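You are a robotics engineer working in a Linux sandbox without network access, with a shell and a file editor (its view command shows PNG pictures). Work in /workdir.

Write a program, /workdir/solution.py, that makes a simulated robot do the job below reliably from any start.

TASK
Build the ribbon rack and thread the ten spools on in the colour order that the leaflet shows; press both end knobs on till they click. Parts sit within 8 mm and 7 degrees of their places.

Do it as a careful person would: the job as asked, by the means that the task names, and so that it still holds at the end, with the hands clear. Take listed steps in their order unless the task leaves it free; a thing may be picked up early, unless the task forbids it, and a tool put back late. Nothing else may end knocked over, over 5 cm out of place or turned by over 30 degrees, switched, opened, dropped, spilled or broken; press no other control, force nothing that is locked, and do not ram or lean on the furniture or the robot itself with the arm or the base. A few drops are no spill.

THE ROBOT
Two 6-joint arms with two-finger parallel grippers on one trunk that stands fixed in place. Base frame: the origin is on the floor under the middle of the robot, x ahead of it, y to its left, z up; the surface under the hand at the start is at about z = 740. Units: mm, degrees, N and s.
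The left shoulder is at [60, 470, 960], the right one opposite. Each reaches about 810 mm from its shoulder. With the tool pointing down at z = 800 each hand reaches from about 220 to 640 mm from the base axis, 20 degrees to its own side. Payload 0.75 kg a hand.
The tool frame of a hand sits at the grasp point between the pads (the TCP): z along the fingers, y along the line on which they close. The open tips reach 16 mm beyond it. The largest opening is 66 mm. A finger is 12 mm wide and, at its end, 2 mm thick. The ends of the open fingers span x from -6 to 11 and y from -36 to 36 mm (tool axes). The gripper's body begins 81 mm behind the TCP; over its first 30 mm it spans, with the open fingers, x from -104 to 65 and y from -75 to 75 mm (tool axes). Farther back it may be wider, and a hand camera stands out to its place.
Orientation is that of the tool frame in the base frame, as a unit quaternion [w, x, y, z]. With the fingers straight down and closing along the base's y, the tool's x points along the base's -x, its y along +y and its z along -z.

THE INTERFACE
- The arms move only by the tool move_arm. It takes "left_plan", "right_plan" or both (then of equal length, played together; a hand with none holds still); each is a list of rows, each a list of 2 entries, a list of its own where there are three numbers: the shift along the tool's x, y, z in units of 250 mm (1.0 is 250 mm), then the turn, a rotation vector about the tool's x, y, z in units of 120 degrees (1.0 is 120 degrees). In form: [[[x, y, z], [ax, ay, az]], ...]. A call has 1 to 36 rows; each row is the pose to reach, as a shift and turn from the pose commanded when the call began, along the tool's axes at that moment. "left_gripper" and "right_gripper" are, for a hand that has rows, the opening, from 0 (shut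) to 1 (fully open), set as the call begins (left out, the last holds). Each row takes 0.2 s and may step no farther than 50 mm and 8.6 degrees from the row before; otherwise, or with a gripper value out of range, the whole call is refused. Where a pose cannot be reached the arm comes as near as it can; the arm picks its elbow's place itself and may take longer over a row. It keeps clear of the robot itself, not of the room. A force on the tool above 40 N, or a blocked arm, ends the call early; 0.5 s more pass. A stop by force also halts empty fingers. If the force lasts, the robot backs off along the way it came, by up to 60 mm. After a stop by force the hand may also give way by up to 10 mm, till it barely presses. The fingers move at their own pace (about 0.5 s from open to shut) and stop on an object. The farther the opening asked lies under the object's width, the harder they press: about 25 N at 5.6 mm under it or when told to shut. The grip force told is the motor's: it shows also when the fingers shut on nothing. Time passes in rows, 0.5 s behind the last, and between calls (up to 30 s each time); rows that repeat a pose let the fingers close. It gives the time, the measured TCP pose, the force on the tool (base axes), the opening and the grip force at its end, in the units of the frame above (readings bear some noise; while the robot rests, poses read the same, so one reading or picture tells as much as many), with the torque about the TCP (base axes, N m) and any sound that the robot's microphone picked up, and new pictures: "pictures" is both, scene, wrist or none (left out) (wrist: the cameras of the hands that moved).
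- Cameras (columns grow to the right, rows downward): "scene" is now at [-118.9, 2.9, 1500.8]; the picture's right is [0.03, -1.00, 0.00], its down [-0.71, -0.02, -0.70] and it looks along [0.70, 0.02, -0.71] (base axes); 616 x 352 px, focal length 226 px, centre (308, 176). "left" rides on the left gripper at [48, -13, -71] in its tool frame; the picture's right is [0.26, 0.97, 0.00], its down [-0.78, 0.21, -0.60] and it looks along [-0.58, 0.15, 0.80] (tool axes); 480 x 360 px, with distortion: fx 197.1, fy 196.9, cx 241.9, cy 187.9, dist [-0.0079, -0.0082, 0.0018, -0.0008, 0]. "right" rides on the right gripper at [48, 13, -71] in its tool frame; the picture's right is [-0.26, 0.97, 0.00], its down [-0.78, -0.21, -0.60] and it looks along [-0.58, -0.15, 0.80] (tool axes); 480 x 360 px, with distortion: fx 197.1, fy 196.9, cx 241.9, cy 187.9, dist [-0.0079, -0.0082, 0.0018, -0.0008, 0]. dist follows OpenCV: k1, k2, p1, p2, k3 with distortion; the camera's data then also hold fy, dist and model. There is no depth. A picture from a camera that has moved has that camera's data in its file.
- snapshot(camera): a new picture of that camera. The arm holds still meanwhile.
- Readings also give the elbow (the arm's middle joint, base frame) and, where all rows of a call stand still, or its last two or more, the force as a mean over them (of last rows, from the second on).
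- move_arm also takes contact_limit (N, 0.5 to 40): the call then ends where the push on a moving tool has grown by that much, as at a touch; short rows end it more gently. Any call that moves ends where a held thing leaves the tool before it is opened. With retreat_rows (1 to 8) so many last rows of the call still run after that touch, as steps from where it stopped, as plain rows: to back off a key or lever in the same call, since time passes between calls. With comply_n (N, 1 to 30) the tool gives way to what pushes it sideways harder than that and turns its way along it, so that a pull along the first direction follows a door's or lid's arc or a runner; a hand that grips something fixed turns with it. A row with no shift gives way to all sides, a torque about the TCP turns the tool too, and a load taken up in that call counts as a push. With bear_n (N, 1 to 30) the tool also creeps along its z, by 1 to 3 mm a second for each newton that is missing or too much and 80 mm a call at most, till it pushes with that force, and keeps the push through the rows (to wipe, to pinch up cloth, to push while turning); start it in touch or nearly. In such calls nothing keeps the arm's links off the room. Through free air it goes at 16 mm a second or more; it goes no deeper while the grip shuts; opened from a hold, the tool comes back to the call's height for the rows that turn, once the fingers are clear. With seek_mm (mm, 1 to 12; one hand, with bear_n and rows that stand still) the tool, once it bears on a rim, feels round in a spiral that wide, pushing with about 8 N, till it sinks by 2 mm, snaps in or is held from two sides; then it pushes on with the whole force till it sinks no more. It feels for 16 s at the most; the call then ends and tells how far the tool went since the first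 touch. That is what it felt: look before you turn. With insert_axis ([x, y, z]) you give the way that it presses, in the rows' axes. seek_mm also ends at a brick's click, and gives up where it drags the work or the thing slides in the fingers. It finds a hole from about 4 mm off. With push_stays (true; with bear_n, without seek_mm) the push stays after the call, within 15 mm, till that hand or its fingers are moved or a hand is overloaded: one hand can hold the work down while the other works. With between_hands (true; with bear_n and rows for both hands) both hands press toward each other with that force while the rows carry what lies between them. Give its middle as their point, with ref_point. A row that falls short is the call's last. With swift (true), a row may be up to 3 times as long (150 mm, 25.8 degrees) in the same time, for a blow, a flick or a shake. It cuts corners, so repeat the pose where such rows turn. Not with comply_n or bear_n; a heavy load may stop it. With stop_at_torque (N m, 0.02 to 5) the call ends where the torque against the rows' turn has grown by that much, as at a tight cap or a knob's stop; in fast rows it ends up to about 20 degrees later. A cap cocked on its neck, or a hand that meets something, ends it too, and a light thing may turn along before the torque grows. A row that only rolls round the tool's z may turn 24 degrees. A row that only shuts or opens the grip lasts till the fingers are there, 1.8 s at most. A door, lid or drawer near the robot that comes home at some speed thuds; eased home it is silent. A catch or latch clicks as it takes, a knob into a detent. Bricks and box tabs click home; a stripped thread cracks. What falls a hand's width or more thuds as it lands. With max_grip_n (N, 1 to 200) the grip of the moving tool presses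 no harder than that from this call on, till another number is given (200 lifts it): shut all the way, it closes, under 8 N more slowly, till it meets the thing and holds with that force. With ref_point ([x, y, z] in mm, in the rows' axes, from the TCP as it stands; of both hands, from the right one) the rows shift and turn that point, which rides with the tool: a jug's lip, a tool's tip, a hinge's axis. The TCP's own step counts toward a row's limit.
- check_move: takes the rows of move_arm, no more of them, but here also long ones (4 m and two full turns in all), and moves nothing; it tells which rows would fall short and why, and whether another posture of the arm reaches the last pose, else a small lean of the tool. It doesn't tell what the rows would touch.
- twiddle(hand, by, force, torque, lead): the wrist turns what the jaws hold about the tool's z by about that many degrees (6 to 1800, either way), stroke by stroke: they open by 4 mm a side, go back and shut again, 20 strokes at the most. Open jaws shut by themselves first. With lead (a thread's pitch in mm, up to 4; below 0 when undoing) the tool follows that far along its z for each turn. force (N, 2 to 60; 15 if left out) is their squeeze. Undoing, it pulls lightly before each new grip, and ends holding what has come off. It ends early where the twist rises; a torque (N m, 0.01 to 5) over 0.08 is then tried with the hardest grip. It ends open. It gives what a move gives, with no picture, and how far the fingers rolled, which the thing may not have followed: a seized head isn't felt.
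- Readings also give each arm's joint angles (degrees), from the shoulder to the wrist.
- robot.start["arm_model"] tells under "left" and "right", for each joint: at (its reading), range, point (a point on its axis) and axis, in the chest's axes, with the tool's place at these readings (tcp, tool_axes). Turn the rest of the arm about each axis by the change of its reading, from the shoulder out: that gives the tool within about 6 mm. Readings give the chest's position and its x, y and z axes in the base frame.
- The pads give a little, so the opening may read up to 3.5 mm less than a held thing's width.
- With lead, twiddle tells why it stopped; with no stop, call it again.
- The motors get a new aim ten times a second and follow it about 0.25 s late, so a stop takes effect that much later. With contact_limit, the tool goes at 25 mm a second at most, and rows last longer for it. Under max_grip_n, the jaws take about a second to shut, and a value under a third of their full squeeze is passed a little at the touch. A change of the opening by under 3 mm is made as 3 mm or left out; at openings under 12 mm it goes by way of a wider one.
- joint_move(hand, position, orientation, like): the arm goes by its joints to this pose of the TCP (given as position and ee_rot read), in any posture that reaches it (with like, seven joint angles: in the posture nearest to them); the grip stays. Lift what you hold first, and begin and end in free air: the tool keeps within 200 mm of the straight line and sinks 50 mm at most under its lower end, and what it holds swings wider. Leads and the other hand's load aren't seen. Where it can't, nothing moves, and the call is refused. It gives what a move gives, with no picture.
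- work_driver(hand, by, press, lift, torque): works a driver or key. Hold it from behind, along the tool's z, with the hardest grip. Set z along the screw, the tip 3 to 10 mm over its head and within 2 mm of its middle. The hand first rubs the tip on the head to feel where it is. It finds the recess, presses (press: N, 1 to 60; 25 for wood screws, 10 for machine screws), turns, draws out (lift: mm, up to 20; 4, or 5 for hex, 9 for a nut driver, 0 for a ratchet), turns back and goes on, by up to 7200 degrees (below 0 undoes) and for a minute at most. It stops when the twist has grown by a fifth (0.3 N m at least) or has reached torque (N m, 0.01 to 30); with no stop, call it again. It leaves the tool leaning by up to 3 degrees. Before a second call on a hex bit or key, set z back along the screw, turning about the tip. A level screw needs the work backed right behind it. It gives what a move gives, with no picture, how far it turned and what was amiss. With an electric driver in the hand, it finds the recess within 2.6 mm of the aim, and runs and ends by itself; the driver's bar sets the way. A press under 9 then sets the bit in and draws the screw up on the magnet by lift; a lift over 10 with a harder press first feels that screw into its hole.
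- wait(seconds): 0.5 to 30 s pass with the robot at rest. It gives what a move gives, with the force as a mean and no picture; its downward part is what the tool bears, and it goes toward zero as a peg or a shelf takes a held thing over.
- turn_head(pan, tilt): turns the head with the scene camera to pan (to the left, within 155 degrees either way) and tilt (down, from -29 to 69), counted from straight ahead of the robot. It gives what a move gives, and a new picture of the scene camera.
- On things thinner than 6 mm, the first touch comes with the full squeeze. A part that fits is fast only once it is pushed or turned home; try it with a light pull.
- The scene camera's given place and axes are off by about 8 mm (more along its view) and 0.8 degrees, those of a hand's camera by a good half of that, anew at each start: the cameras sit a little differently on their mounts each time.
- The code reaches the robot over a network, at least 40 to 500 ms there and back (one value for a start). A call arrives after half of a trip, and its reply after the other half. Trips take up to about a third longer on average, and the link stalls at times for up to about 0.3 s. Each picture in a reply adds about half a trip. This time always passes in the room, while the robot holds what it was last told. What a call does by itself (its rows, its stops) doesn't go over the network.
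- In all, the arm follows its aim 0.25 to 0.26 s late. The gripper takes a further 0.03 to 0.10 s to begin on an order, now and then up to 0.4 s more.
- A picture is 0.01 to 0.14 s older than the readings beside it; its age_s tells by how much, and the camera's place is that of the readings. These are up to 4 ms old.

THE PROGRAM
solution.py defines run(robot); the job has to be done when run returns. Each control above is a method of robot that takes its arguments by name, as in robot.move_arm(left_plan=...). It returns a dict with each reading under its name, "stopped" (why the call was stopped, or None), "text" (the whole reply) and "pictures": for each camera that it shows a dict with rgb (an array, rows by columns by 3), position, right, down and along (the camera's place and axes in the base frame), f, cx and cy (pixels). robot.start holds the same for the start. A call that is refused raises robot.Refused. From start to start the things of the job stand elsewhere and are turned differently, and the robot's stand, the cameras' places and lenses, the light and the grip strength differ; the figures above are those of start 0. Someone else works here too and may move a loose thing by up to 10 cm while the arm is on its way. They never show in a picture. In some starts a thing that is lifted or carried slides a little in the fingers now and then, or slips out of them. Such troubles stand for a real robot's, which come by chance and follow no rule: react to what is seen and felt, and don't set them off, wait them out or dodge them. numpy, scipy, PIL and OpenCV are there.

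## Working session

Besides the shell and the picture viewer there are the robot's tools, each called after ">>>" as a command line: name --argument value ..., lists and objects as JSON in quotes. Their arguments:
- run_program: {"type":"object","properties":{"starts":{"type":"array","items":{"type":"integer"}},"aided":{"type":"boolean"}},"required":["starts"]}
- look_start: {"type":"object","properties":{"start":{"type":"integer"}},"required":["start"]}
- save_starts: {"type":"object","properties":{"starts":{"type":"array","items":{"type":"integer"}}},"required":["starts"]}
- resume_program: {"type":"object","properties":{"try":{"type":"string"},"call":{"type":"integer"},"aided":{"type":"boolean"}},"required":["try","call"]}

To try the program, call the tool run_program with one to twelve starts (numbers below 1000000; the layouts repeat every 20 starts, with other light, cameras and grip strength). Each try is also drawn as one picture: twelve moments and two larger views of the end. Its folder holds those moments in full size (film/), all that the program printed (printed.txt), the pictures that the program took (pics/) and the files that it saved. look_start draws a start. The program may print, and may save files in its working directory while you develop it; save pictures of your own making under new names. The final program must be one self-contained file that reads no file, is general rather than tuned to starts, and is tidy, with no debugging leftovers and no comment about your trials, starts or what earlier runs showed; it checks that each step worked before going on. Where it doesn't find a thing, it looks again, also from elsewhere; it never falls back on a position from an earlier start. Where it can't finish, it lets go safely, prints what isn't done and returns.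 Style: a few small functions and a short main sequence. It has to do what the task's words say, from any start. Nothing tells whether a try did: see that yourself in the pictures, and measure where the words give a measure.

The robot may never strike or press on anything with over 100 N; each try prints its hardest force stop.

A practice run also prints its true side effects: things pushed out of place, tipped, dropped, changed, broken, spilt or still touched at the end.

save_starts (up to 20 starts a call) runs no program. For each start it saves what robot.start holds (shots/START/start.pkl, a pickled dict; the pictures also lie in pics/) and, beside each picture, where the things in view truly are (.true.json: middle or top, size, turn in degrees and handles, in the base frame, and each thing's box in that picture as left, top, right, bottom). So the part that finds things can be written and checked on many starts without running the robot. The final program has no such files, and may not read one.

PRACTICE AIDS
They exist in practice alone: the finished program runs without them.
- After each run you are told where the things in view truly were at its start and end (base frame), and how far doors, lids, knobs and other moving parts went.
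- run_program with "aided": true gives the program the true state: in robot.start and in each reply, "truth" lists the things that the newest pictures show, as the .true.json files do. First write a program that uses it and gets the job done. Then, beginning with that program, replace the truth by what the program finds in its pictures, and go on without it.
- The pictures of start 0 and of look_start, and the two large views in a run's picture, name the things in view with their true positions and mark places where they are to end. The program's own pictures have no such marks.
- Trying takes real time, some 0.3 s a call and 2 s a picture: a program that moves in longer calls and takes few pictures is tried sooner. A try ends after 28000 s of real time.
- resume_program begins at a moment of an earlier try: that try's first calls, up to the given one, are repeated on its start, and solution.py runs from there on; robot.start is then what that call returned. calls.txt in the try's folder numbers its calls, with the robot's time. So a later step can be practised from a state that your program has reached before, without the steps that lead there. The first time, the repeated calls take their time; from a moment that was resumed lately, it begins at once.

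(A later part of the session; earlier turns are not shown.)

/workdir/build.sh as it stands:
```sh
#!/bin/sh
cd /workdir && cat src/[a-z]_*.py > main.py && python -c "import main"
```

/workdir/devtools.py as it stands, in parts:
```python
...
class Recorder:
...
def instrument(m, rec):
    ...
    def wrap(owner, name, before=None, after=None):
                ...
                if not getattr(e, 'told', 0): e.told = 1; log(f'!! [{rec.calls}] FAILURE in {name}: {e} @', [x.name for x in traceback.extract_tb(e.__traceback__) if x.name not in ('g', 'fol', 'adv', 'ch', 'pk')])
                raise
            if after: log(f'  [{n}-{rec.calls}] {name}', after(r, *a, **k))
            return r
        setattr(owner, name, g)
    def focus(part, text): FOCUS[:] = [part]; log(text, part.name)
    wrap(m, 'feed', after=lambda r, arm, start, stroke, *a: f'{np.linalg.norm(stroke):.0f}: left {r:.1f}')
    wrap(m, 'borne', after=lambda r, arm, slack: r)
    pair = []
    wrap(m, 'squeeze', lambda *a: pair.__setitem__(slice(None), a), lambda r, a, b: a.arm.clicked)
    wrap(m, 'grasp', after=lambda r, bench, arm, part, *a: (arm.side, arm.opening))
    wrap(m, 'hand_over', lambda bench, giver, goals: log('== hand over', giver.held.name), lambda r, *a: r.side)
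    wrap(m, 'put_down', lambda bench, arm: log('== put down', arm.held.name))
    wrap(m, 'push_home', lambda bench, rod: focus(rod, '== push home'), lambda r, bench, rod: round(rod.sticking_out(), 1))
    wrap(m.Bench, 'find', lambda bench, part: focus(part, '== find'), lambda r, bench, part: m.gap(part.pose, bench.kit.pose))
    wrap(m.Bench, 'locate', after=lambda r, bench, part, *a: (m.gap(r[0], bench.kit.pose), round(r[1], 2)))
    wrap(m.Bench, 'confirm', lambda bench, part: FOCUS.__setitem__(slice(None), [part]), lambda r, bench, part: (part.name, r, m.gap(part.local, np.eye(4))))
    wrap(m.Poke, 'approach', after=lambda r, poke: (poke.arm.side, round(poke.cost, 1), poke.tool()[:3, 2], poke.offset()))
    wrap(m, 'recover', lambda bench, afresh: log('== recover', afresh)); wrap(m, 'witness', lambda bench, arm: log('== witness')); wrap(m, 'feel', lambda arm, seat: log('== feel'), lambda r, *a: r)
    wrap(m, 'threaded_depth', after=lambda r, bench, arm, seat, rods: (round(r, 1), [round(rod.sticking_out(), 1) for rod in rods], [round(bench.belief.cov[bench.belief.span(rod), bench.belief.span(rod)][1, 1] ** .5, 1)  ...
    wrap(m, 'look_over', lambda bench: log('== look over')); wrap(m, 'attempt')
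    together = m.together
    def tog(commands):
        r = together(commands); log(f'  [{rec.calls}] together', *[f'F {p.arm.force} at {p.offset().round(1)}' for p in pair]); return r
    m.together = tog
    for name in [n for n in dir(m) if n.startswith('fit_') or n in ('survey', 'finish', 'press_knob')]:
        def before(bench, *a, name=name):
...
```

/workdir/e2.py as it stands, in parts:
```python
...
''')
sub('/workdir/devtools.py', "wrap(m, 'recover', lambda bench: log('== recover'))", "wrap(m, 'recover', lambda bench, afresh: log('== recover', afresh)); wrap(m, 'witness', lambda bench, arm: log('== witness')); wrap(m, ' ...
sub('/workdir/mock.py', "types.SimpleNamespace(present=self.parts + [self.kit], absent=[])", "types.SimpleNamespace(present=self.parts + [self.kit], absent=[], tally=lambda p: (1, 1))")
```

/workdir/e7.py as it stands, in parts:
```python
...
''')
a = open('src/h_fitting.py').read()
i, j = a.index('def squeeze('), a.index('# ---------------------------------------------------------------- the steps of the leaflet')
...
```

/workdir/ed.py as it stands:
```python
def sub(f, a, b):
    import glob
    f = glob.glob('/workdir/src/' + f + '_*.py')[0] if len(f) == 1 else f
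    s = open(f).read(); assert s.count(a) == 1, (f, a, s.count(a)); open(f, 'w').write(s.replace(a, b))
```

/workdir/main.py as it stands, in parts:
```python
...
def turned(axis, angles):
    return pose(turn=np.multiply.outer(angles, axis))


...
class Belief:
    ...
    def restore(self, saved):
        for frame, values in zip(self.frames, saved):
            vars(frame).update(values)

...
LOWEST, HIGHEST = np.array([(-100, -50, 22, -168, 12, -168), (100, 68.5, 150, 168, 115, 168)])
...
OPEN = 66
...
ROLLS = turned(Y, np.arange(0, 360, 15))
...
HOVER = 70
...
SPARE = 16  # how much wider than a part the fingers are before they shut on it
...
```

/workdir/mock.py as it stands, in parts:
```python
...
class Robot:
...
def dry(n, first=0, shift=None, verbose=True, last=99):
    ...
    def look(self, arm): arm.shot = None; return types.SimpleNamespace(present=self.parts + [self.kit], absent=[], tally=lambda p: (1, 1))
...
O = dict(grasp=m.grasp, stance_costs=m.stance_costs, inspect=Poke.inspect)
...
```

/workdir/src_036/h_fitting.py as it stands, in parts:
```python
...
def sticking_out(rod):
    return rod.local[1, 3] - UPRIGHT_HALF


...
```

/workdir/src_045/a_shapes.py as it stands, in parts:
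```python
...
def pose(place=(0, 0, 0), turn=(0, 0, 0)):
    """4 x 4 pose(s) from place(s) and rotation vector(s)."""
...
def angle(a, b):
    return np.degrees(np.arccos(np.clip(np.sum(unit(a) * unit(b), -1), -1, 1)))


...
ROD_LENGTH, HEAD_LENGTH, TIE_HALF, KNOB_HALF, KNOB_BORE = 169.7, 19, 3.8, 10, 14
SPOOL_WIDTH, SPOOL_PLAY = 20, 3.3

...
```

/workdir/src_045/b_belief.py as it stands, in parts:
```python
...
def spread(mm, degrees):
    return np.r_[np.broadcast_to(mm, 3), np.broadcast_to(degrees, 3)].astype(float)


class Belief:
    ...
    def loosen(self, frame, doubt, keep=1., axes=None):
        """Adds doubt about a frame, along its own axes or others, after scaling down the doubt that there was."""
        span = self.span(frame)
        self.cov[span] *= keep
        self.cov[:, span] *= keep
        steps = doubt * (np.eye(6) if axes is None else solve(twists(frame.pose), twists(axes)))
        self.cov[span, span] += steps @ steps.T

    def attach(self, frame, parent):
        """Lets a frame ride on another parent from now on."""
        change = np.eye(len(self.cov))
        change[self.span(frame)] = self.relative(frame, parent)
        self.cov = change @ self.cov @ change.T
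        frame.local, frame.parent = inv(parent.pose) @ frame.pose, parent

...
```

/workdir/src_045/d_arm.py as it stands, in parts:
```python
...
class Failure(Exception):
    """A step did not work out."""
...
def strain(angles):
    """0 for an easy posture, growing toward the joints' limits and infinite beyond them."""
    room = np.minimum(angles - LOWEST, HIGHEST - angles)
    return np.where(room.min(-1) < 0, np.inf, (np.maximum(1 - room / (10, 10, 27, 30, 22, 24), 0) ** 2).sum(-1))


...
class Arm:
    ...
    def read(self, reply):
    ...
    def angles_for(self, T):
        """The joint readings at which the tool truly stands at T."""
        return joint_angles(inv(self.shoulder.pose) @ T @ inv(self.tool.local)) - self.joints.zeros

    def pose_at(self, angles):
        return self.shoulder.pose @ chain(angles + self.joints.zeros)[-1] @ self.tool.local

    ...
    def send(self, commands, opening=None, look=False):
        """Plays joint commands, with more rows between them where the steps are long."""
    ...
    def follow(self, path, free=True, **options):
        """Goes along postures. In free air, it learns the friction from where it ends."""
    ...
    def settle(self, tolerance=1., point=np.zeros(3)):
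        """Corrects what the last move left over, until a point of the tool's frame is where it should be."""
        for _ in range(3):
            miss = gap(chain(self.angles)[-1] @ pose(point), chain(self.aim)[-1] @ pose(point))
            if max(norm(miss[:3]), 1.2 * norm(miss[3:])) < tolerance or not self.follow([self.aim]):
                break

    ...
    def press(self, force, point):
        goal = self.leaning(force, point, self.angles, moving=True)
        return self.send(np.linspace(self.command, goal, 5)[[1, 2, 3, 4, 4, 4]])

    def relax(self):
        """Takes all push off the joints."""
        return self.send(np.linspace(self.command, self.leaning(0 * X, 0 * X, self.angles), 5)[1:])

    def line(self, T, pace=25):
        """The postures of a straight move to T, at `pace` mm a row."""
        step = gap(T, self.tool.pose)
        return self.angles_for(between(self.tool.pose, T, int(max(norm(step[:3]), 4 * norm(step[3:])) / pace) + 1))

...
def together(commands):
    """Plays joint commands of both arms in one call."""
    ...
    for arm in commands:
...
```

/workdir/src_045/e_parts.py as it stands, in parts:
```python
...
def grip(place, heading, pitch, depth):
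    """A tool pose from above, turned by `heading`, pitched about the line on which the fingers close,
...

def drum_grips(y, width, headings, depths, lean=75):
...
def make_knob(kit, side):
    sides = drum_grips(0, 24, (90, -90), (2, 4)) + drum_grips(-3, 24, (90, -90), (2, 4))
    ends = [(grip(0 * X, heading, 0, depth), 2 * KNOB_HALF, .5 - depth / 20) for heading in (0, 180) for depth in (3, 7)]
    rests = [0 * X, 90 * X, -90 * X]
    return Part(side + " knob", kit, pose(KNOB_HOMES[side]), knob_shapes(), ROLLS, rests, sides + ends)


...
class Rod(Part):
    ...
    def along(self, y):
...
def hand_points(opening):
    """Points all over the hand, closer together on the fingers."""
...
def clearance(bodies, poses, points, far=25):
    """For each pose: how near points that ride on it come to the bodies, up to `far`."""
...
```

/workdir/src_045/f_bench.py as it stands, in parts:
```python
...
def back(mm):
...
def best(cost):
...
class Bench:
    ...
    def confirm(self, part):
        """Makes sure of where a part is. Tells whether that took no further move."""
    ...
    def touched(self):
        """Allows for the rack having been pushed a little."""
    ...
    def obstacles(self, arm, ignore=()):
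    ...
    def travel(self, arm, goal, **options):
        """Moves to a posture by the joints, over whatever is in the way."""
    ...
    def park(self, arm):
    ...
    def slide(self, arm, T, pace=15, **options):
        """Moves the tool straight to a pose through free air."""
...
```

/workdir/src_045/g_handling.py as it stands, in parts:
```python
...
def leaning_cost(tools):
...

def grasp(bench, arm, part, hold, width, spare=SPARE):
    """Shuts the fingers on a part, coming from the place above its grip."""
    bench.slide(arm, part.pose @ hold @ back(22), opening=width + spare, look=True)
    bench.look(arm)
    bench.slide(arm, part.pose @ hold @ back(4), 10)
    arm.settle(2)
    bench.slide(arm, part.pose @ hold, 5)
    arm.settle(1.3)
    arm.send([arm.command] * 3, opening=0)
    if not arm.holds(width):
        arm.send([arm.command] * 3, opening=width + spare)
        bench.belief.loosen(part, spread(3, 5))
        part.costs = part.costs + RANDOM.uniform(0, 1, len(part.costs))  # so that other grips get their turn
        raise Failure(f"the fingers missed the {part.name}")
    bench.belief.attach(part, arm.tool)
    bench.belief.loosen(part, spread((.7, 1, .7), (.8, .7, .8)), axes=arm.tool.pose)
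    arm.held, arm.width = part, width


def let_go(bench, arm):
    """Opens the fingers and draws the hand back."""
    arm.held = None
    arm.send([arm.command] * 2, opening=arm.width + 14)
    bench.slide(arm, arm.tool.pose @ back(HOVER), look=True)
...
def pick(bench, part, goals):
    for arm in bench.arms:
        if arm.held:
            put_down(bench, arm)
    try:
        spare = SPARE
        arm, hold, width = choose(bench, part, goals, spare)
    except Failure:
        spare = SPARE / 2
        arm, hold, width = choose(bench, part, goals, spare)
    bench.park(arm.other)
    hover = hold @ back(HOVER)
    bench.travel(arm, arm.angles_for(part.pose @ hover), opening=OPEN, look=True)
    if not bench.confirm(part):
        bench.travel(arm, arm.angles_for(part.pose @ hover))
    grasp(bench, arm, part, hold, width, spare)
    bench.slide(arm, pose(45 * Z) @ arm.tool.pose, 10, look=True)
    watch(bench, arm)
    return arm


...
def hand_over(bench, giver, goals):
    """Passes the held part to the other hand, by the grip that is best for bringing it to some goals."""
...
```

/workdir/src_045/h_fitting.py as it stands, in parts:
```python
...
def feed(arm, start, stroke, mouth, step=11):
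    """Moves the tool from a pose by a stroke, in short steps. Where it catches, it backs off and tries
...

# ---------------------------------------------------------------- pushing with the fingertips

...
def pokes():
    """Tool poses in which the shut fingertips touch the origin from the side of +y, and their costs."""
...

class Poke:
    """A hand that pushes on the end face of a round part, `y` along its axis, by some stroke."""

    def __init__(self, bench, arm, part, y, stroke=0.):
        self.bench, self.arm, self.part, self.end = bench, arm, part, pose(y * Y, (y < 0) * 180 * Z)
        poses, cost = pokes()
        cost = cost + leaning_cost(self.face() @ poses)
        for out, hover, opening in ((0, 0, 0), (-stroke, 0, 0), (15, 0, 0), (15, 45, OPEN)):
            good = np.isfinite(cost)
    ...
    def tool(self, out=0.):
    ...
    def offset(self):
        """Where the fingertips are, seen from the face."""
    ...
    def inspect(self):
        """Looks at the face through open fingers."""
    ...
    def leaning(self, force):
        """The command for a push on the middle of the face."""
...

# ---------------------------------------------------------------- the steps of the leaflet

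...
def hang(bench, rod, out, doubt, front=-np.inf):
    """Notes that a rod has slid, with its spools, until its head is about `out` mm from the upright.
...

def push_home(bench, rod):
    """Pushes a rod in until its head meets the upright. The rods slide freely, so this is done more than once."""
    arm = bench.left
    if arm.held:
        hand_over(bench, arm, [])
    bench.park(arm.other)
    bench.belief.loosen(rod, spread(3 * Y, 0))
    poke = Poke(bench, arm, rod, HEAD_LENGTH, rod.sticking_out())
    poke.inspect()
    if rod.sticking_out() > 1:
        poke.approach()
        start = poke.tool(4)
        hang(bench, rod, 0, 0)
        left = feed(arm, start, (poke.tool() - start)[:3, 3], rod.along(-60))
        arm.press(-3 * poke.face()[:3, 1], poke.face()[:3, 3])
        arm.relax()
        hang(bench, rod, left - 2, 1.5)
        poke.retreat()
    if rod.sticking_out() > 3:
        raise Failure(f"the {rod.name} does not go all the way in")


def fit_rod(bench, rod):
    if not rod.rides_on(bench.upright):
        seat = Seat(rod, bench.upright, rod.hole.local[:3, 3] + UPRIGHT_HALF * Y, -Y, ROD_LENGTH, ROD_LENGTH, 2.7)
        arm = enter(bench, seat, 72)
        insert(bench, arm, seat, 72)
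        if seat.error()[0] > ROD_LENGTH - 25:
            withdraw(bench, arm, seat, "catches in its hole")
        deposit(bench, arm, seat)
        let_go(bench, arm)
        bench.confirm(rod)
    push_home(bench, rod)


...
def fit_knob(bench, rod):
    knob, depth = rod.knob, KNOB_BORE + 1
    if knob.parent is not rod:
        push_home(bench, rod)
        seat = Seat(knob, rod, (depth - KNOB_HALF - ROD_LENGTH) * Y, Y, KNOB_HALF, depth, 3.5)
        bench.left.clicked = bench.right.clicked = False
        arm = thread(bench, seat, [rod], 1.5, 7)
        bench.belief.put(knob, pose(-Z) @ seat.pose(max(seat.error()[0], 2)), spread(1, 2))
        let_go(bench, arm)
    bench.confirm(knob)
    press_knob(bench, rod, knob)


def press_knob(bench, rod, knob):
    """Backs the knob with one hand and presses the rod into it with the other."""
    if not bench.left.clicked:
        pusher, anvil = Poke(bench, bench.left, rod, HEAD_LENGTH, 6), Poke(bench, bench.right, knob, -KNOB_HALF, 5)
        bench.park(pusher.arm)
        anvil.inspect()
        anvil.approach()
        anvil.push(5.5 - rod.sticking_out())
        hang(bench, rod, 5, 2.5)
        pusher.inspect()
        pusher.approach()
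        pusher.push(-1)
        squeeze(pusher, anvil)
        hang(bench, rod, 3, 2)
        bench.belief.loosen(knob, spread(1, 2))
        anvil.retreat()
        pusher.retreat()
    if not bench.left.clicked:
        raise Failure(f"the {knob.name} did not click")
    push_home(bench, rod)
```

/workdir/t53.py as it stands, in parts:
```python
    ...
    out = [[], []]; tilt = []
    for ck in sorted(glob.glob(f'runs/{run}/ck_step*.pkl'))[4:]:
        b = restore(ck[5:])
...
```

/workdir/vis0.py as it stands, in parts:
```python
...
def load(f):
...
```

```bash
cd /workdir && python - <<'E'
from ed import sub
import re
s = open('src/h_fitting.py').read()
a = s.index('class Poke:'); b = s.index('# ---------------------------------------------------------------- the steps of the leaflet')
s = s[:a] + '''def poke_for(bench, arm, rod):
    """The tool's pose on a rod in which the shut fingertips best push its head home."""
    poses, cost = pokes()
    poses = pose(HEAD_LENGTH * Y) @ poses
    cost = cost + leaning_cost(rod.pose @ poses)
    for out, hover, opening in ((0, 0, 0), (-rod.sticking_out(), 0, 0), (15, 0, 0), (15, 45, OPEN)):
        good = np.isfinite(cost)
        tools = rod.pose @ pose(out * Y) @ poses[good] @ back(hover)
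        cost[good] += bench.cost(arm, tools, opening, [arm.other.tool] + [rod] * (not hover))
    return poses[best(cost)]


@contextlib.contextmanager
def clamped(bench, arm, part, y, way):
    """Holds a knob or a rod's head for a while, with the fingers pointing along a way as nearly as they can."""
    grips = drum_grips(y, KNOB_WIDTH, (90, -90), (1, 4, 7))
    holds = np.concatenate([ROLLS @ hold for hold, _, _ in grips])
    tools = part.pose @ holds
    cost = leaning_cost(tools) + (angle(tools[:, :3, 2], way) / 60) ** 2 + norm(holds[:, :3, 3] - y * Y, axis=1) / 6
    for hover, opening in ((0, KNOB_WIDTH + SPARE), (HOVER, OPEN)):
        good = np.isfinite(cost)
        cost[good] += bench.cost(arm, tools[good] @ back(hover), opening, [arm.other.tool])
    hold = holds[best(cost)]
    inspect(bench, arm, part, hold @ back(HOVER))
    shut_on(bench, arm, part, hold, KNOB_WIDTH)
    try:
        yield
    finally:
        arm.relax()
        let_go(bench, arm)
        bench.look(arm)


def squeeze(bench, way):
    """Both hands push toward each other in short, ever firmer pushes, until there is a click."""
    stands = {bench.left: (-way, bench.left.angles), bench.right: (way, bench.right.angles)}

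    def push(*forces):
        together({arm: [arm.leaning(force * way, arm.tool.pose[:3, 3], angles) for force in forces]
                  for arm, (way, angles) in stands.items()})

    for peak in (11, 16, 21, 26, 32, 32):
        push(*np.minimum((5, 14, 23, 32, 32, 23, 14, 5), peak))
        if bench.left.clicked:
            break
    push(2, 0)


''' + s[b:]
a = s.index('def push_home'); b = s.index('def fit_rod')
s = s[:a] + '''def push_home(bench, rod):
    """Pushes a rod in until its head meets the upright. The rods slide freely, so this is done more than once."""
    arm = bench.left
    if arm.held:
        hand_over(bench, arm, [])
    bench.park(arm.other)
    bench.belief.loosen(rod, spread(3 * Y, 0))
    poke = poke_for(bench, arm, rod)
    near, clear = pose(4 * Y) @ poke, pose(15 * Y) @ poke
    inspect(bench, arm, rod, clear @ back(45))
    if rod.sticking_out() > 1:
        arm.send([arm.command] * 2, opening=0)
        bench.slide(arm, rod.pose @ clear)
        bench.slide(arm, rod.pose @ near, 4)
        arm.settle(2)
        start = rod.pose @ near
        hang(bench, rod, 0, 0)
        left = feed(arm, start, (rod.pose @ poke - start)[:3, 3], rod.along(-60))
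        arm.press(-3 * rod.pose[:3, 1], rod.along(HEAD_LENGTH))
        arm.relax()
        hang(bench, rod, left - 2, 1.5)
        bench.touched()
        arm.follow(arm.line(rod.pose @ clear, 5), free=False)
        bench.slide(arm, rod.pose @ clear @ back(45))
        arm.send([arm.command] * 2, opening=OPEN, look=True)
        bench.look(arm)
    if rod.sticking_out() > 3:
        raise Failure(f"the {rod.name} does not go all the way in")


''' + s[b:]
a = s.index('def press_knob')
s = s[:a] + '''def press_knob(bench, rod, knob):
    """Holds the knob with one hand and the rod's head, clear of the upright, with the other, and presses."""
    way, arm = rod.pose[:3, 1], bench.right
    bench.park(arm.other)
    with clamped(bench, arm, knob, -1, way):
        arm.follow(arm.line(pose((5 - rod.sticking_out()) * way) @ arm.tool.pose, 3), free=False)
        hang(bench, rod, 4.5, 2.5)
        with clamped(bench, arm.other, rod, HEAD_LENGTH - 9, -way):
            squeeze(bench, way)
            hang(bench, rod, 4, 2)
            bench.belief.loosen(knob, spread(1, 2))
            bench.touched()
'''
s = s.replace('''    bench.confirm(knob)
    press_knob(bench, rod, knob)
''', '''    bench.confirm(knob)
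    if not bench.left.clicked:
        press_knob(bench, rod, knob)
    if not bench.left.clicked:
        raise Failure(f"the {knob.name} did not click")
    push_home(bench, rod)
''').replace('pushing with the fingertips', 'pushing')
open('src/h_fitting.py', 'w').write(s)
sub('g', '''def grasp(bench, arm, part, hold, width, spare=SPARE):
    """Shuts the fingers on a part, coming from the place above its grip."""
''', '''def inspect(bench, arm, part, hover):
    """Takes the open hand to a pose near a part, and makes sure of the part from there."""
    bench.travel(arm, arm.angles_for(part.pose @ hover), opening=OPEN, look=True)
    if not bench.confirm(part):
        bench.travel(arm, arm.angles_for(part.pose @ hover))


def shut_on(bench, arm, part, hold, width, spare=SPARE):
    """Shuts the fingers on a part, coming from the place above its grip."""
''')
sub('g', '''        raise Failure(f"the fingers missed the {part.name}")
    bench.belief.attach(part, arm.tool)
    bench.belief.loosen(part, spread((.7, 1, .7), (.8, .7, .8)), axes=arm.tool.pose)
    arm.held, arm.width = part, width
''', '''        raise Failure(f"the fingers missed the {part.name}")
    arm.width = width


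def grasp(bench, arm, part, *grip):
    shut_on(bench, arm, part, *grip)
    bench.belief.attach(part, arm.tool)
    bench.belief.loosen(part, spread((.7, 1, .7), (.8, .7, .8)), axes=arm.tool.pose)
    arm.held = part
''')
sub('g', '''    hover = hold @ back(HOVER)
    bench.travel(arm, arm.angles_for(part.pose @ hover), opening=OPEN, look=True)
    if not bench.confirm(part):
        bench.travel(arm, arm.angles_for(part.pose @ hover))
    grasp(''', '''    inspect(bench, arm, part, hold @ back(HOVER))
    grasp(''')
sub('a', 'SPOOL_WIDTH, SPOOL_PLAY = 20, 3.3', 'SPOOL_WIDTH, SPOOL_PLAY, KNOB_WIDTH = 20, 3.3, 24')
sub('e', 'sides = drum_grips(0, 24, (90, -90), (2, 4)) + drum_grips(-3, 24, (90, -90), (2, 4))', 'sides = [side for y in (0, -3) for side in drum_grips(y, KNOB_WIDTH, (90, -90), (2, 4))]')
E
head -30 src/a_shapes.py; cat mock.py
```

```text
"""Builds the ribbon rack of the leaflet with two arms.

The kit, its parts and both arms form one tree of frames. A Kalman filter fits the edges of their
models to the hand cameras' pictures, which also calibrates the arms. A planner picks hand and grasp
for each part, and each step is checked in new pictures. Units are mm, degrees and N.
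"""
import functools
import itertools

import cv2
import numpy as np
from numpy.linalg import inv, norm, solve
from scipy.linalg import block_diag
from scipy.spatial import ConvexHull
from scipy.spatial.transform import Rotation

# ---------------------------------------------------------------- poses

X, Y, Z = np.eye(3)
RANDOM = np.random.default_rng(0)


def pose(place=(0, 0, 0), turn=(0, 0, 0)):
    """4 x 4 pose(s) from place(s) and rotation vector(s)."""
    place, turn = np.broadcast_arrays(np.asarray(place, float), np.asarray(turn, float))
    T = np.zeros(place.shape[:-1] + (4, 4))
    matrices = Rotation.from_rotvec(np.radians(turn).reshape(-1, 3)).as_matrix()
    T[..., :3, :3] = matrices.reshape(place.shape + (3,))
    T[..., :3, 3] = place
    T[..., 3, 3] = 1
"""Kinematic dry run of the planner on the layouts: mock.py LAYOUT [first step]"""
from devtools import *
import json, types
import main as m
from main import *
NOISE = float(os.environ.get('NOISE', 0))
def truth(n):
    things = {}
    for f in glob.glob(f'/workdir/shots/{n}/pics/*.true.json'):
        for t in json.load(open(f))['things']: things.setdefault(t['name'], t)
    return things
class Robot:
    class Refused(Exception): pass
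    def __init__(s, n):
        s.start = pickle.load(open(f'/workdir/shots/{n}/start.pkl', 'rb')); s.state = dict(s.start, pictures={}, stopped=None, text=''); s.calls = 0; s.width = 0
    def move_arm(s, **kw):
        s.calls += 1
        for side in ('left', 'right'):
            if side + '_plan' in kw:
                T = Arm.read_pose(types.SimpleNamespace(side=side), s.state); row = kw[side + '_plan'][-1]
                T = T @ pose(np.array(row[0]) * 250, np.array(row[1]) * 120)
                s.state[side + '_position'] = T[:3, 3]; s.state[side + '_ee_rot'] = np.roll(Rotation.from_matrix(T[:3, :3]).as_quat(), 1)
            if side + '_gripper' in kw: s.state[side + '_opening'] = kw[side + '_gripper'] * 66 or s.width
        return dict(s.state, pictures={side: 1 for side in ('left', 'right') if 'pictures' in kw and side + '_plan' in kw})
    def joint_move(s, **kw): return s.state
def dry(n, first=0, shift=None, verbose=True, last=99):
    robot = Robot(n); bench = Bench(robot); things = truth(n); out = []
    say = lambda *a: out.append(' '.join(str(x) for x in a))
    c = np.array([t for k, t in things.items() if 'red' in k][0]['centre']); kit = np.r_[np.round((c[:2] - (554, -161)) / 50) * 50, 0] + (475.25, 157.85, 749)
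    move = np.zeros(3) if shift is None else np.r_[shift, 0] + (475.25, 157.85, 749) - kit
    bench.belief.put(bench.kit, pose(kit + move), spread(0, 0))
    u, t = things['white upright'], things['white tie bar']
    bench.belief.put(bench.upright, pose(np.array(u['centre']) - 48.5 * Z + move, (u['yaw'] + 90) * Z), spread(0, 0))
    bench.belief.put(bench.tie, pose(np.array(t['centre']) + move, (t['yaw'] + 90) * Z) @ turned(X, t['tilt']), spread(0, 0))
    for p in bench.parts: p.shapes = p.model
    for arm in bench.arms: arm.follow(arm.glide([PARKED]))
    m.friction = lambda a, d: 0 * a
    def look(self, arm): arm.shot = None; return types.SimpleNamespace(present=self.parts + [self.kit], absent=[], tally=lambda p: (1, 1))
    Bench.look = look; m.borne = lambda *a: True; m.squeeze = lambda a, b: setattr(bench.left, 'clicked', True); Arm.press = lambda *a: True
    def grasp(bench, arm, part, hold, width, *a):
        robot.width = width; O['grasp'](bench, arm, part, hold, width, *a); robot.width = 0
        if a and a[0] < SPARE: say('TIGHT')
        if NOISE: part.local = part.local @ stepped(NOISE * np.random.normal(size=6) * spread((1, .2, 1), (.7, 1.5, .7)))
        k = np.argmin([abs((part.symmetries @ g) - hold).sum((1, 2)).min() for g in part.grips])
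        say(f'{arm.side[0].upper()}:w{width:g},z{(arm.tool.pose[:3, 2]).round(1)}'.replace(' ', ''))
    def stance_costs(*a): c = O['stance_costs'](*a); say(f'st{c.min():.1f}' + (f'/{c.argmin() // 4}' if len(c) == 20 else '')); return c
    def inspect(self): say(f'poke{self.arm.side[0].upper()}{self.cost:.1f}'); O['inspect'](self)
    m.grasp, m.stance_costs, Poke.inspect = grasp, stance_costs, inspect
    for k, (name, step, *args) in enumerate(leaflet(bench)[1:last]):
        t0 = time.time(); out.clear()
        if k < first:
            if step is fit_upright: bench.belief.attach(bench.upright, bench.base); bench.upright.local = pose(SLOT_FLOOR * Z)
            if step is fit_rod: args[0].local = pose(21 * Y); hang(bench, args[0], 0, 0)
            if step is fit_spool: args[1].parent = args[0].hole; args[1].local = pose((51 - ROD_LENGTH) * Y); hang(bench, args[0], 0, 0)
            if step is fit_tie:
                bench.belief.attach(bench.tie, bench.upright); bench.tie.local = pose((0, -129.5, 65))
                for rod in bench.rods: hang(bench, rod, 0, 0, 22.6)
            continue
        try: step(bench, *args)
        except Failure as f: say('FAILURE', f); print(n, name, *out, traceback.extract_tb(f.__traceback__)[-3].name, traceback.extract_tb(f.__traceback__)[-2].name); return
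        if verbose: print(n, name, *out, f'({time.time() - t0:.0f}s)', flush=True)
    print(n, 'calls', robot.calls)
O = dict(grasp=m.grasp, stance_costs=m.stance_costs, inspect=Poke.inspect)
if __name__ == '__main__':
    for n in sys.argv[1].split(','):
        n, *shift = map(int, n.split(':')); print('shift', shift) if shift else 0; dry(n, int(sys.argv[2]) if len(sys.argv) > 2 else 0, shift or None, last=int(sys.argv[3]) + 2 if len(sys.argv) > 3 else 99)
```

```bash
cd /workdir && python - <<'E'
from ed import sub
sub('a', 'import functools\n', 'import contextlib\nimport functools\n')
sub('mock.py', '''    def grasp(bench, arm, part, hold, width, *a):
        robot.width = width; O['grasp'](bench, arm, part, hold, width, *a); robot.width = 0
''', '''    def shut_on(bench, arm, part, hold, width, *a):
        robot.width = width; O['shut_on'](bench, arm, part, hold, width, *a); robot.width = 0
        if part.parent is not bench.kit and 'hand' not in part.parent.name: say(f'clamp{arm.side[0].upper()} z{arm.tool.pose[:3, 2].round(1)} at{hold[:3, 3].round()} strain{strain(arm.angles):.1f} q{arm.angles[1:3].round()}')
    def grasp(bench, arm, part, hold, width, *a):
        O['grasp'](bench, arm, part, hold, width, *a)
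''')
sub('mock.py', '''    def inspect(self): say(f'poke{self.arm.side[0].upper()}{self.cost:.1f}'); O['inspect'](self)
    m.grasp, m.stance_costs, Poke.inspect = grasp, stance_costs, inspect''', '''    m.grasp, m.stance_costs, m.shut_on = grasp, stance_costs, shut_on''')
sub('mock.py', 'inspect=Poke.inspect', 'shut_on=m.shut_on')
sub('devtools.py', '''    pair = []
    wrap(m, 'squeeze', lambda *a: pair.__setitem__(slice(None), a), lambda r, a, b: a.arm.clicked)
    wrap(m, 'grasp', after=lambda r, bench, arm, part, *a: (arm.side, arm.opening))''', '''    wrap(m, 'squeeze', after=lambda r, bench, way: bench.left.clicked)
    wrap(m, 'shut_on', after=lambda r, bench, arm, part, *a: (arm.side, part.name, arm.opening, arm.tool.pose[:3, 2]))''')
sub('devtools.py', '''    wrap(m.Poke, 'approach', after=lambda r, poke: (poke.arm.side, round(poke.cost, 1), poke.tool()[:3, 2], poke.offset()))
''', '')
sub('devtools.py', '''*[f'F {p.arm.force} at {p.offset().round(1)}' for p in pair])''', '''*[f'F {a.force} at {(a.tool.pose - a.pose_at(a.aim))[:3, 3].round(1)}' for a in commands])''')
E
./build.sh && export OMP_NUM_THREADS=1 && (python mock.py 5,9,7,17 14 > m1.txt 2>&1 & python mock.py 6,15,1,0 14 > m2.txt 2>&1; wait; cat m1.txt m2.txt | cut -c1-260)
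```

```text
5 far knob L:w24,z[0.0.3-1.] st0.7 FAILURE no hand reaches there __enter__ clamped
9 far knob L:w24,z[-0.-0.3-1.] stinf R:w24,z[-0.10.7-0.7] st1.5 clampR z[ 0.4  0.7 -0.6] at[-4. -9.  7.] strain0.6 q[65. 40.] clampL z[-0.  -0.7 -0.7] at[-0. 16.  6.] strain0.0 q[59. 49.] (8s)
9 near knob L:w24,z[-0.-0.3-1.] st0.6 clampR z[-0.   0.7 -0.7] at[-0. -9.  8.] strain0.0 q[60. 47.] clampL z[ 0.  -0.7 -0.7] at[-0. 16.  6.] strain0.0 q[41. 83.] (6s)
9 last check (3s)
9 calls 114
7 far knob L:w24,z[0.0.3-1.] st0.4 clampR z[ 0.2  0.9 -0.4] at[ -3. -11.   5.] strain0.4 q[64. 51.] clampL z[-0.  -0.7 -0.7] at[-0. 16.  6.] strain0.0 q[37. 93.] (6s)
7 near knob L:w24,z[-0.0.3-1.] st0.3 clampR z[ 0.   0.7 -0.7] at[-0. -9.  8.] strain0.0 q[58. 51.] clampL z[ 0.  -0.7 -0.7] at[-0. 16.  6.] strain0.0 q[ 25. 115.] (7s)
7 last check (4s)
7 calls 107
17 far knob L:w24,z[-0.-0.3-1.] stinf R:w24,z[-0.10.7-0.7] st1.0 clampR z[ 0.4  0.7 -0.6] at[-4. -9.  7.] strain0.0 q[58. 56.] clampL z[ 0.2 -0.7 -0.7] at[-2. 16.  6.] strain0.0 q[53. 60.] (8s)
17 near knob L:w24,z[-0.-0.3-1.] st1.7 clampR z[ 0.   0.7 -0.7] at[-0. -9.  8.] strain0.0 q[53. 61.] clampL z[-0.  -0.7 -0.7] at[-0. 16.  6.] strain0.0 q[44. 78.] (5s)
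17 last check (2s)
17 calls 117
6 far knob L:w24,z[0.0.3-1.] st0.7 FAILURE no hand reaches there __enter__ clamped
15 far knob L:w24,z[0.0.3-1.] st0.4 clampR z[ 0.2  0.9 -0.4] at[ -3. -11.   5.] strain0.4 q[64. 51.] clampL z[-0.  -0.7 -0.7] at[-0. 16.  6.] strain0.0 q[37. 93.] (7s)
15 near knob L:w24,z[-0.0.3-1.] st0.3 clampR z[ 0.   0.7 -0.7] at[-0. -9.  8.] strain0.0 q[58. 51.] clampL z[ 0.  -0.7 -0.7] at[-0. 16.  6.] strain0.0 q[ 25. 115.] (7s)
15 last check (5s)
15 calls 107
1 far knob R:w24,z[-0.0.5-0.9] st0.1 clampR z[ 0.   0.7 -0.7] at[-0. -9.  8.] strain0.0 q[46. 75.] clampL z[-0.  -0.7 -0.7] at[-0. 16.  6.] strain0.0 q[45. 75.] (8s)
1 near knob L:w24,z[-0.-0.3-1.] st1.6 clampR z[ 0.   0.7 -0.7] at[-0. -9.  8.] strain0.0 q[34. 99.] clampL z[ 0.  -0.7 -0.7] at[-0. 16.  6.] strain0.0 q[34. 98.] (7s)
1 last check (3s)
1 calls 107
0 far knob L:w20,z[-0.30.-1.] stinf R:w24,z[0.31.-0.1] st0.2 clampR z[-0.   0.7 -0.7] at[-0. -9.  8.] strain0.0 q[57. 53.] clampL z[ 0.  -0.7 -0.7] at[-0. 16.  6.] strain0.0 q[39. 87.] (11s)
0 near knob L:w24,z[0.-0.-1.] st0.6 clampR z[-0.   0.7 -0.7] at[-0. -9.  8.] strain0.0 q[43. 81.] clampL z[ 0.  -0.7 -0.7] at[-0. 16.  6.] strain0.0 q[ 28. 110.] (7s)
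0 last check (4s)
0 calls 115
```

```bash
cd /workdir && cat > t62.py <<'E'
from mock import *
import mock
def cl(bench, arm, part, y, way):
    print('knob at', part.pose[:3, 3].round(), 'kit', bench.kit.pose[:3, 3])
    for y, depth in ((-1, 7), (-1, 1), (-4, 1), (-4, 4), (-6, 4)):
        grips = drum_grips(y, 24, (90, -90), (depth,), 90)
        holds = np.concatenate([ROLLS @ hold for hold, _, _ in grips]); tools = part.pose @ holds
        q = arm.angles_for(tools); over = np.maximum(q - HIGHEST, LOWEST - q).max(1)
        q2 = arm.angles_for(tools @ back(HOVER)); over2 = np.maximum(q2 - HIGHEST, LOWEST - q2).max(1)
        room = clearance(bench.obstacles(arm, [arm.other.tool]), tools, hand_points(40))
        for k in np.argsort(np.where(room > .3, over, 99))[:3]: print(y, depth, 'z', tools[k, :3, 2], 'q', q[k].round(1), 'over', over[k].round(1), over2[k].round(1), 'room', room[k].round(1))
    raise SystemExit
m.clamped = cl
dry(int(sys.argv[1]), 14)
E
OMP_NUM_THREADS=1 python t62.py 5; grep -n "approach" runs/037_start1005/log.txt | tail -8 | cut -c1-200; python - <<'E'
import pickle
s = pickle.load(open('/workdir/shots/5/start.pkl','rb')); print(s['arm_model']['right']['range'], s['chest position'])
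E
```

```text
knob at [568. 114. 822.] kit [525.25 257.85 749.  ]
-1 7 z [ 0.5   0.71 -0.49] q [ 47.1  71.   34.   25.7  16.1 -82.9] over 2.5 4.3 room 4.0
-1 7 z [ 0.5   0.71 -0.49] q [47.1 71.  34.  25.7 16.1 97.1] over 2.5 4.3 room 1.2
-1 7 z [ 0.68  0.71 -0.17] q [  50.    71.5   46.6 -167.9   18.4  -89.6] over 3.0 4.2 room 2.1
-1 1 z [ 0.5   0.71 -0.49] q [47.  68.4 38.7 29.4 14.3 93.2] over -0.1 4.2 room 5.5
-1 1 z [ 0.5   0.71 -0.49] q [ 47.   68.4  38.7  29.4  14.3 -86.8] over -0.1 4.2 room 8.1
-1 1 z [ 0.68  0.71 -0.17] q [  50.    69.7   50.1 -168.8   20.2   91.4] over 1.2 4.3 room 8.1
-4 1 z [ 0.5   0.71 -0.49] q [46.8 67.6 40.4 31.8 13.6 90.7] over -0.9 4.0 room 8.3
-4 1 z [ 0.5   0.71 -0.49] q [ 46.8  67.6  40.4  31.8  13.6 -89.3] over -0.9 4.0 room 8.1
-4 1 z [ 0.75  0.51 -0.43] q [ 53.6  69.3  39.7 -67.5  19.2   1.8] over 0.8 -8.4 room 8.1
-4 4 z [ 0.5   0.71 -0.49] q [46.8 68.7 38.3 29.8 14.4 92.7] over 0.2 4.1 room 6.4
-4 4 z [ 0.5   0.71 -0.49] q [ 46.8  68.7  38.3  29.8  14.4 -87.3] over 0.2 4.1 room 8.1
-4 4 z [ 0.68  0.71 -0.17] q [  49.8   70.    49.7 -169.3   20.    91.9] over 1.5 4.7 room 8.1
-6 4 z [ 0.5   0.71 -0.49] q [ 46.7  68.2  39.4  31.4  14.  -89. ] over -0.3 3.9 room 8.1
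-6 4 z [ 0.5   0.71 -0.49] q [46.7 68.2 39.4 31.4 14.  91. ] over -0.3 3.9 room 8.2
-6 4 z [ 0.75  0.51 -0.43] q [ 53.4  69.8  38.9 -66.5  19.2   0.7] over 1.3 -8.2 room 8.2
925:  [498-501] approach ('right', np.float64(4.4), array([ 0.33,  0.79, -0.52]), array([-0.39,  4.15, -0.42]))
933:  [503-507] approach ('left', np.float64(0.8), array([-0.01, -0.74, -0.67]), array([0.92, 4.87, 1.02]))
966:  [529-532] approach ('right', np.float64(5.8), array([ 0.4 ,  0.8 , -0.45]), array([ 0.63,  3.48, -0.14]))
973:  [534-537] approach ('left', np.float64(0.9), array([ 0.01, -0.74, -0.67]), array([-0.26,  5.  , -0.88]))
999:  [556-560] approach ('left', np.float64(0.8), array([ 0.01, -0.74, -0.67]), array([ 0.44,  3.79, -1.3 ]))
1074:  [595-601] approach ('right', np.float64(1.3), array([ 0.12,  0.78, -0.61]), array([ 0.63,  4.78, -0.54]))
1082:  [603-607] approach ('left', np.float64(0.8), array([-0.  , -0.75, -0.67]), array([ 0.4 ,  4.17, -0.98]))
1113:  [624-627] approach ('left', np.float64(0.8), array([ 0.01, -0.74, -0.67]), array([-0.08,  3.01, -0.22]))
[[-175.0, 175.0], [-104.0, 70.0], [0.0, 0.0], [2.0, 178.0], [-175.0, 175.0], [-105.0, 126.0], [-175.0, 175.0]] [0.2, 0.1, 960.1]
```

View /workdir/runs/045_start1017/film.png

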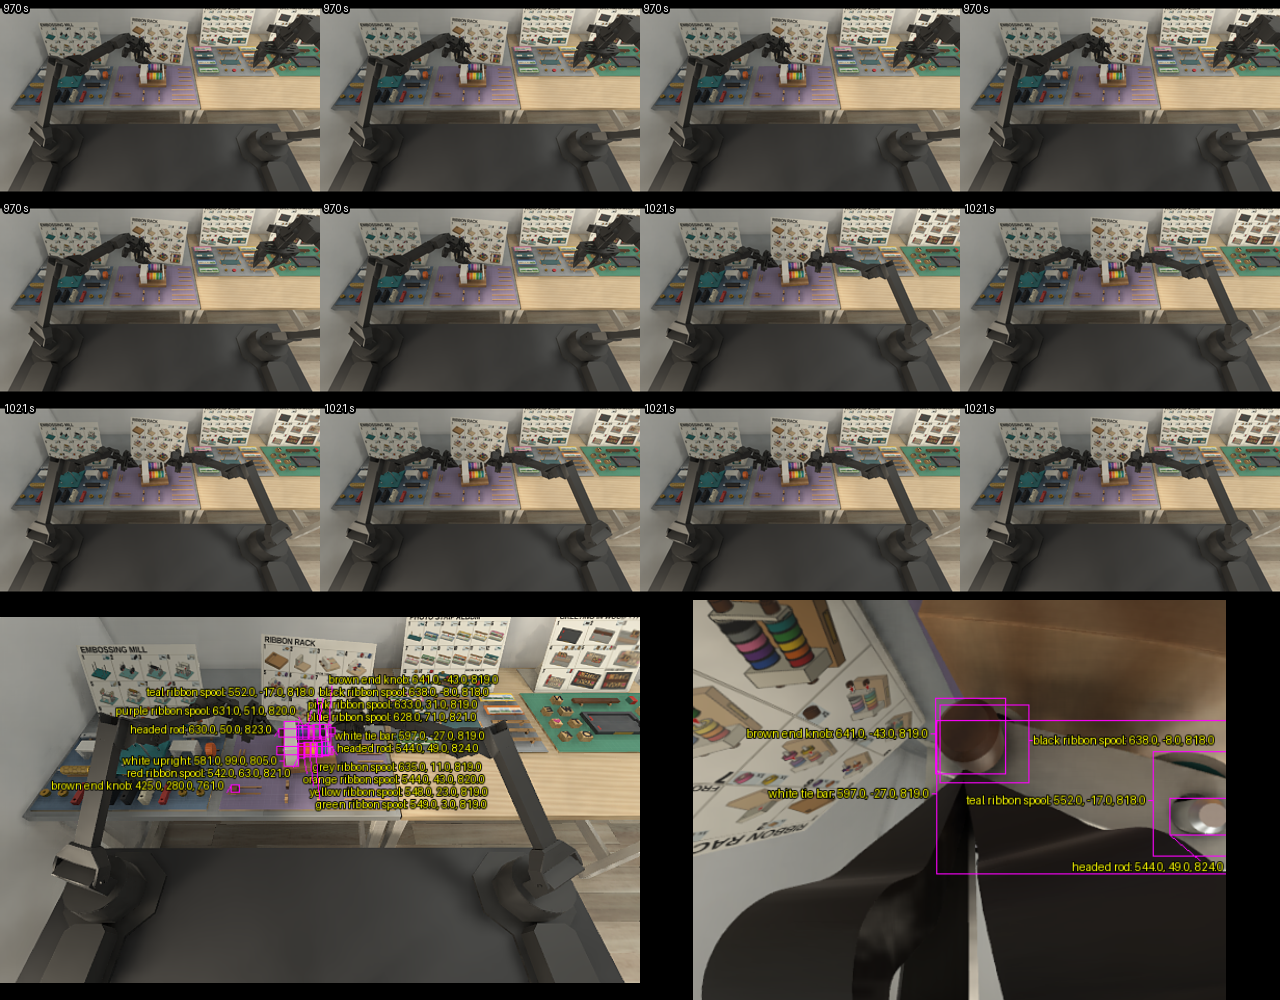

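```bash
cd /workdir && ls runs/045_start1017 runs/045_start1017/film; python - <<'E'
import json, glob
for f in sorted(glob.glob('shots/5/pics/*.true.json'))[:1]:
    d = json.load(open(f)); print(d.keys()); print(json.dumps(d['things'][0])); print({k: v for k, v in d.items() if k != 'things'})
E
```

```text
runs/045_start1017:
calls.txt
ck
ck_step526.pkl
film
film.png
log.txt
ov
pics
printed.txt
replies.pkl
solution.py

runs/045_start1017/film:
00_970s.png
01_970s.png
02_970s.png
03_970s.png
04_970s.png
05_970s.png
06_1021s.png
07_1021s.png
08_1021s.png
09_1021s.png
10_1021s.png
11_1021s.png
dict_keys(['time_s', 'things'])
{"name": "white upright", "centre": [530.0, 351.0, 797.0], "size": [42.0, 140.0, 97.0], "yaw": -90.0, "tilt": 0, "foot_top_z": [749.0, 846.0], "box": [188, 115, 228, 212]}
{'time_s': 0.0}
```

```bash
cd /workdir && cat > t63.py <<'E'
from devtools import *
import main as m
from main import *
OFF = {0: (0, 0), 8: (0, 0), 1: (0, -100), 19: (0, -50), 5: (50, 100), 15: (0, 100), 9: (100, 0), 17: (100, -50)}
def fine(y, depth):
    return np.concatenate([turned(Y, np.arange(0, 360, 5)) @ grip(y * Y, h, p, depth) for h in (90, -90) for p in range(-75, 76, 5)])
H = {k: fine(*k) for k in ((-1, 7), (-3, 4), (-4, 1), (-6, 1), (-12, 0))}
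for folder in sorted(glob.glob('runs/03[3567]_*')):
    cks = sorted(glob.glob(folder + '/ck_step*.pkl'))
    try: b = restore(cks[len(cks) // 2][5:])
    except Exception as e: print(folder, repr(e)[:50]); continue
    n = int(folder.split('start')[1]) % 20; arm = b.right
    K = pose(np.r_[np.subtract((50, 100), OFF[n]), 0]) @ b.base.pose @ pose((43, -145, 71))
    out = []
    for key, holds in H.items():
        tools = K @ holds; q = arm.angles_for(tools)
        ok = (q[:, 4] > 12) & (abs(q[:, 3]) < 168) & (abs(q[:, 5]) < 168) & (q[:, 2] > 22) & (tools[:, 2, 2] < -.25)
        out.append(q[ok, 1].min().round(1) if ok.any() else 99)
    print(folder, (inv(arm.shoulder.pose) @ K)[:3, 3].round(), arm.joints.zeros.round(1), np.array(out))
E
OMP_NUM_THREADS=1 python t63.py
```

```text
runs/033_start0 IndexError('list index out of range')
runs/033_start1 IndexError('list index out of range')
runs/033_start17 IndexError('list index out of range')
runs/033_start19 IndexError('list index out of range')
runs/033_start5 IndexError('list index out of range')
runs/033_start9 IndexError('list index out of range')
runs/035_start0 IndexError('list index out of range')
runs/035_start15 IndexError('list index out of range')
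runs/035_start17 IndexError('list index out of range')
runs/035_start19 IndexError('list index out of range')
runs/035_start5 IndexError('list index out of range')
runs/035_start9 IndexError('list index out of range')
runs/036_start1005 IndexError('list index out of range')
runs/036_start1009 IndexError('list index out of range')
runs/036_start1015 IndexError('list index out of range')
runs/036_start1017 IndexError('list index out of range')
runs/037_start1005 [ 506.  578. -140.] [ 0.6  0.2  0.3 -2.5  0.5  1.4] [68.3 66.9 65.7 65.5 63.7]
runs/037_start1009 [ 512.  579. -138.] [ 0.9  0.4 -0.4 -3.1 -0.8  2.4] [69.1 67.6 66.7 66.2 64.4]
runs/037_start1015 [ 508.  580. -139.] [-0.7 -0.1  0.   0.3  1.3 -3.4] [69.8 67.9 66.8 66.5 64.7]
runs/037_start1017 [ 506.  582. -136.] [-0.8 -0.3  0.1  3.1 -0.2  1.7] [69.3 67.5 66.6 66.2 64.4]
```

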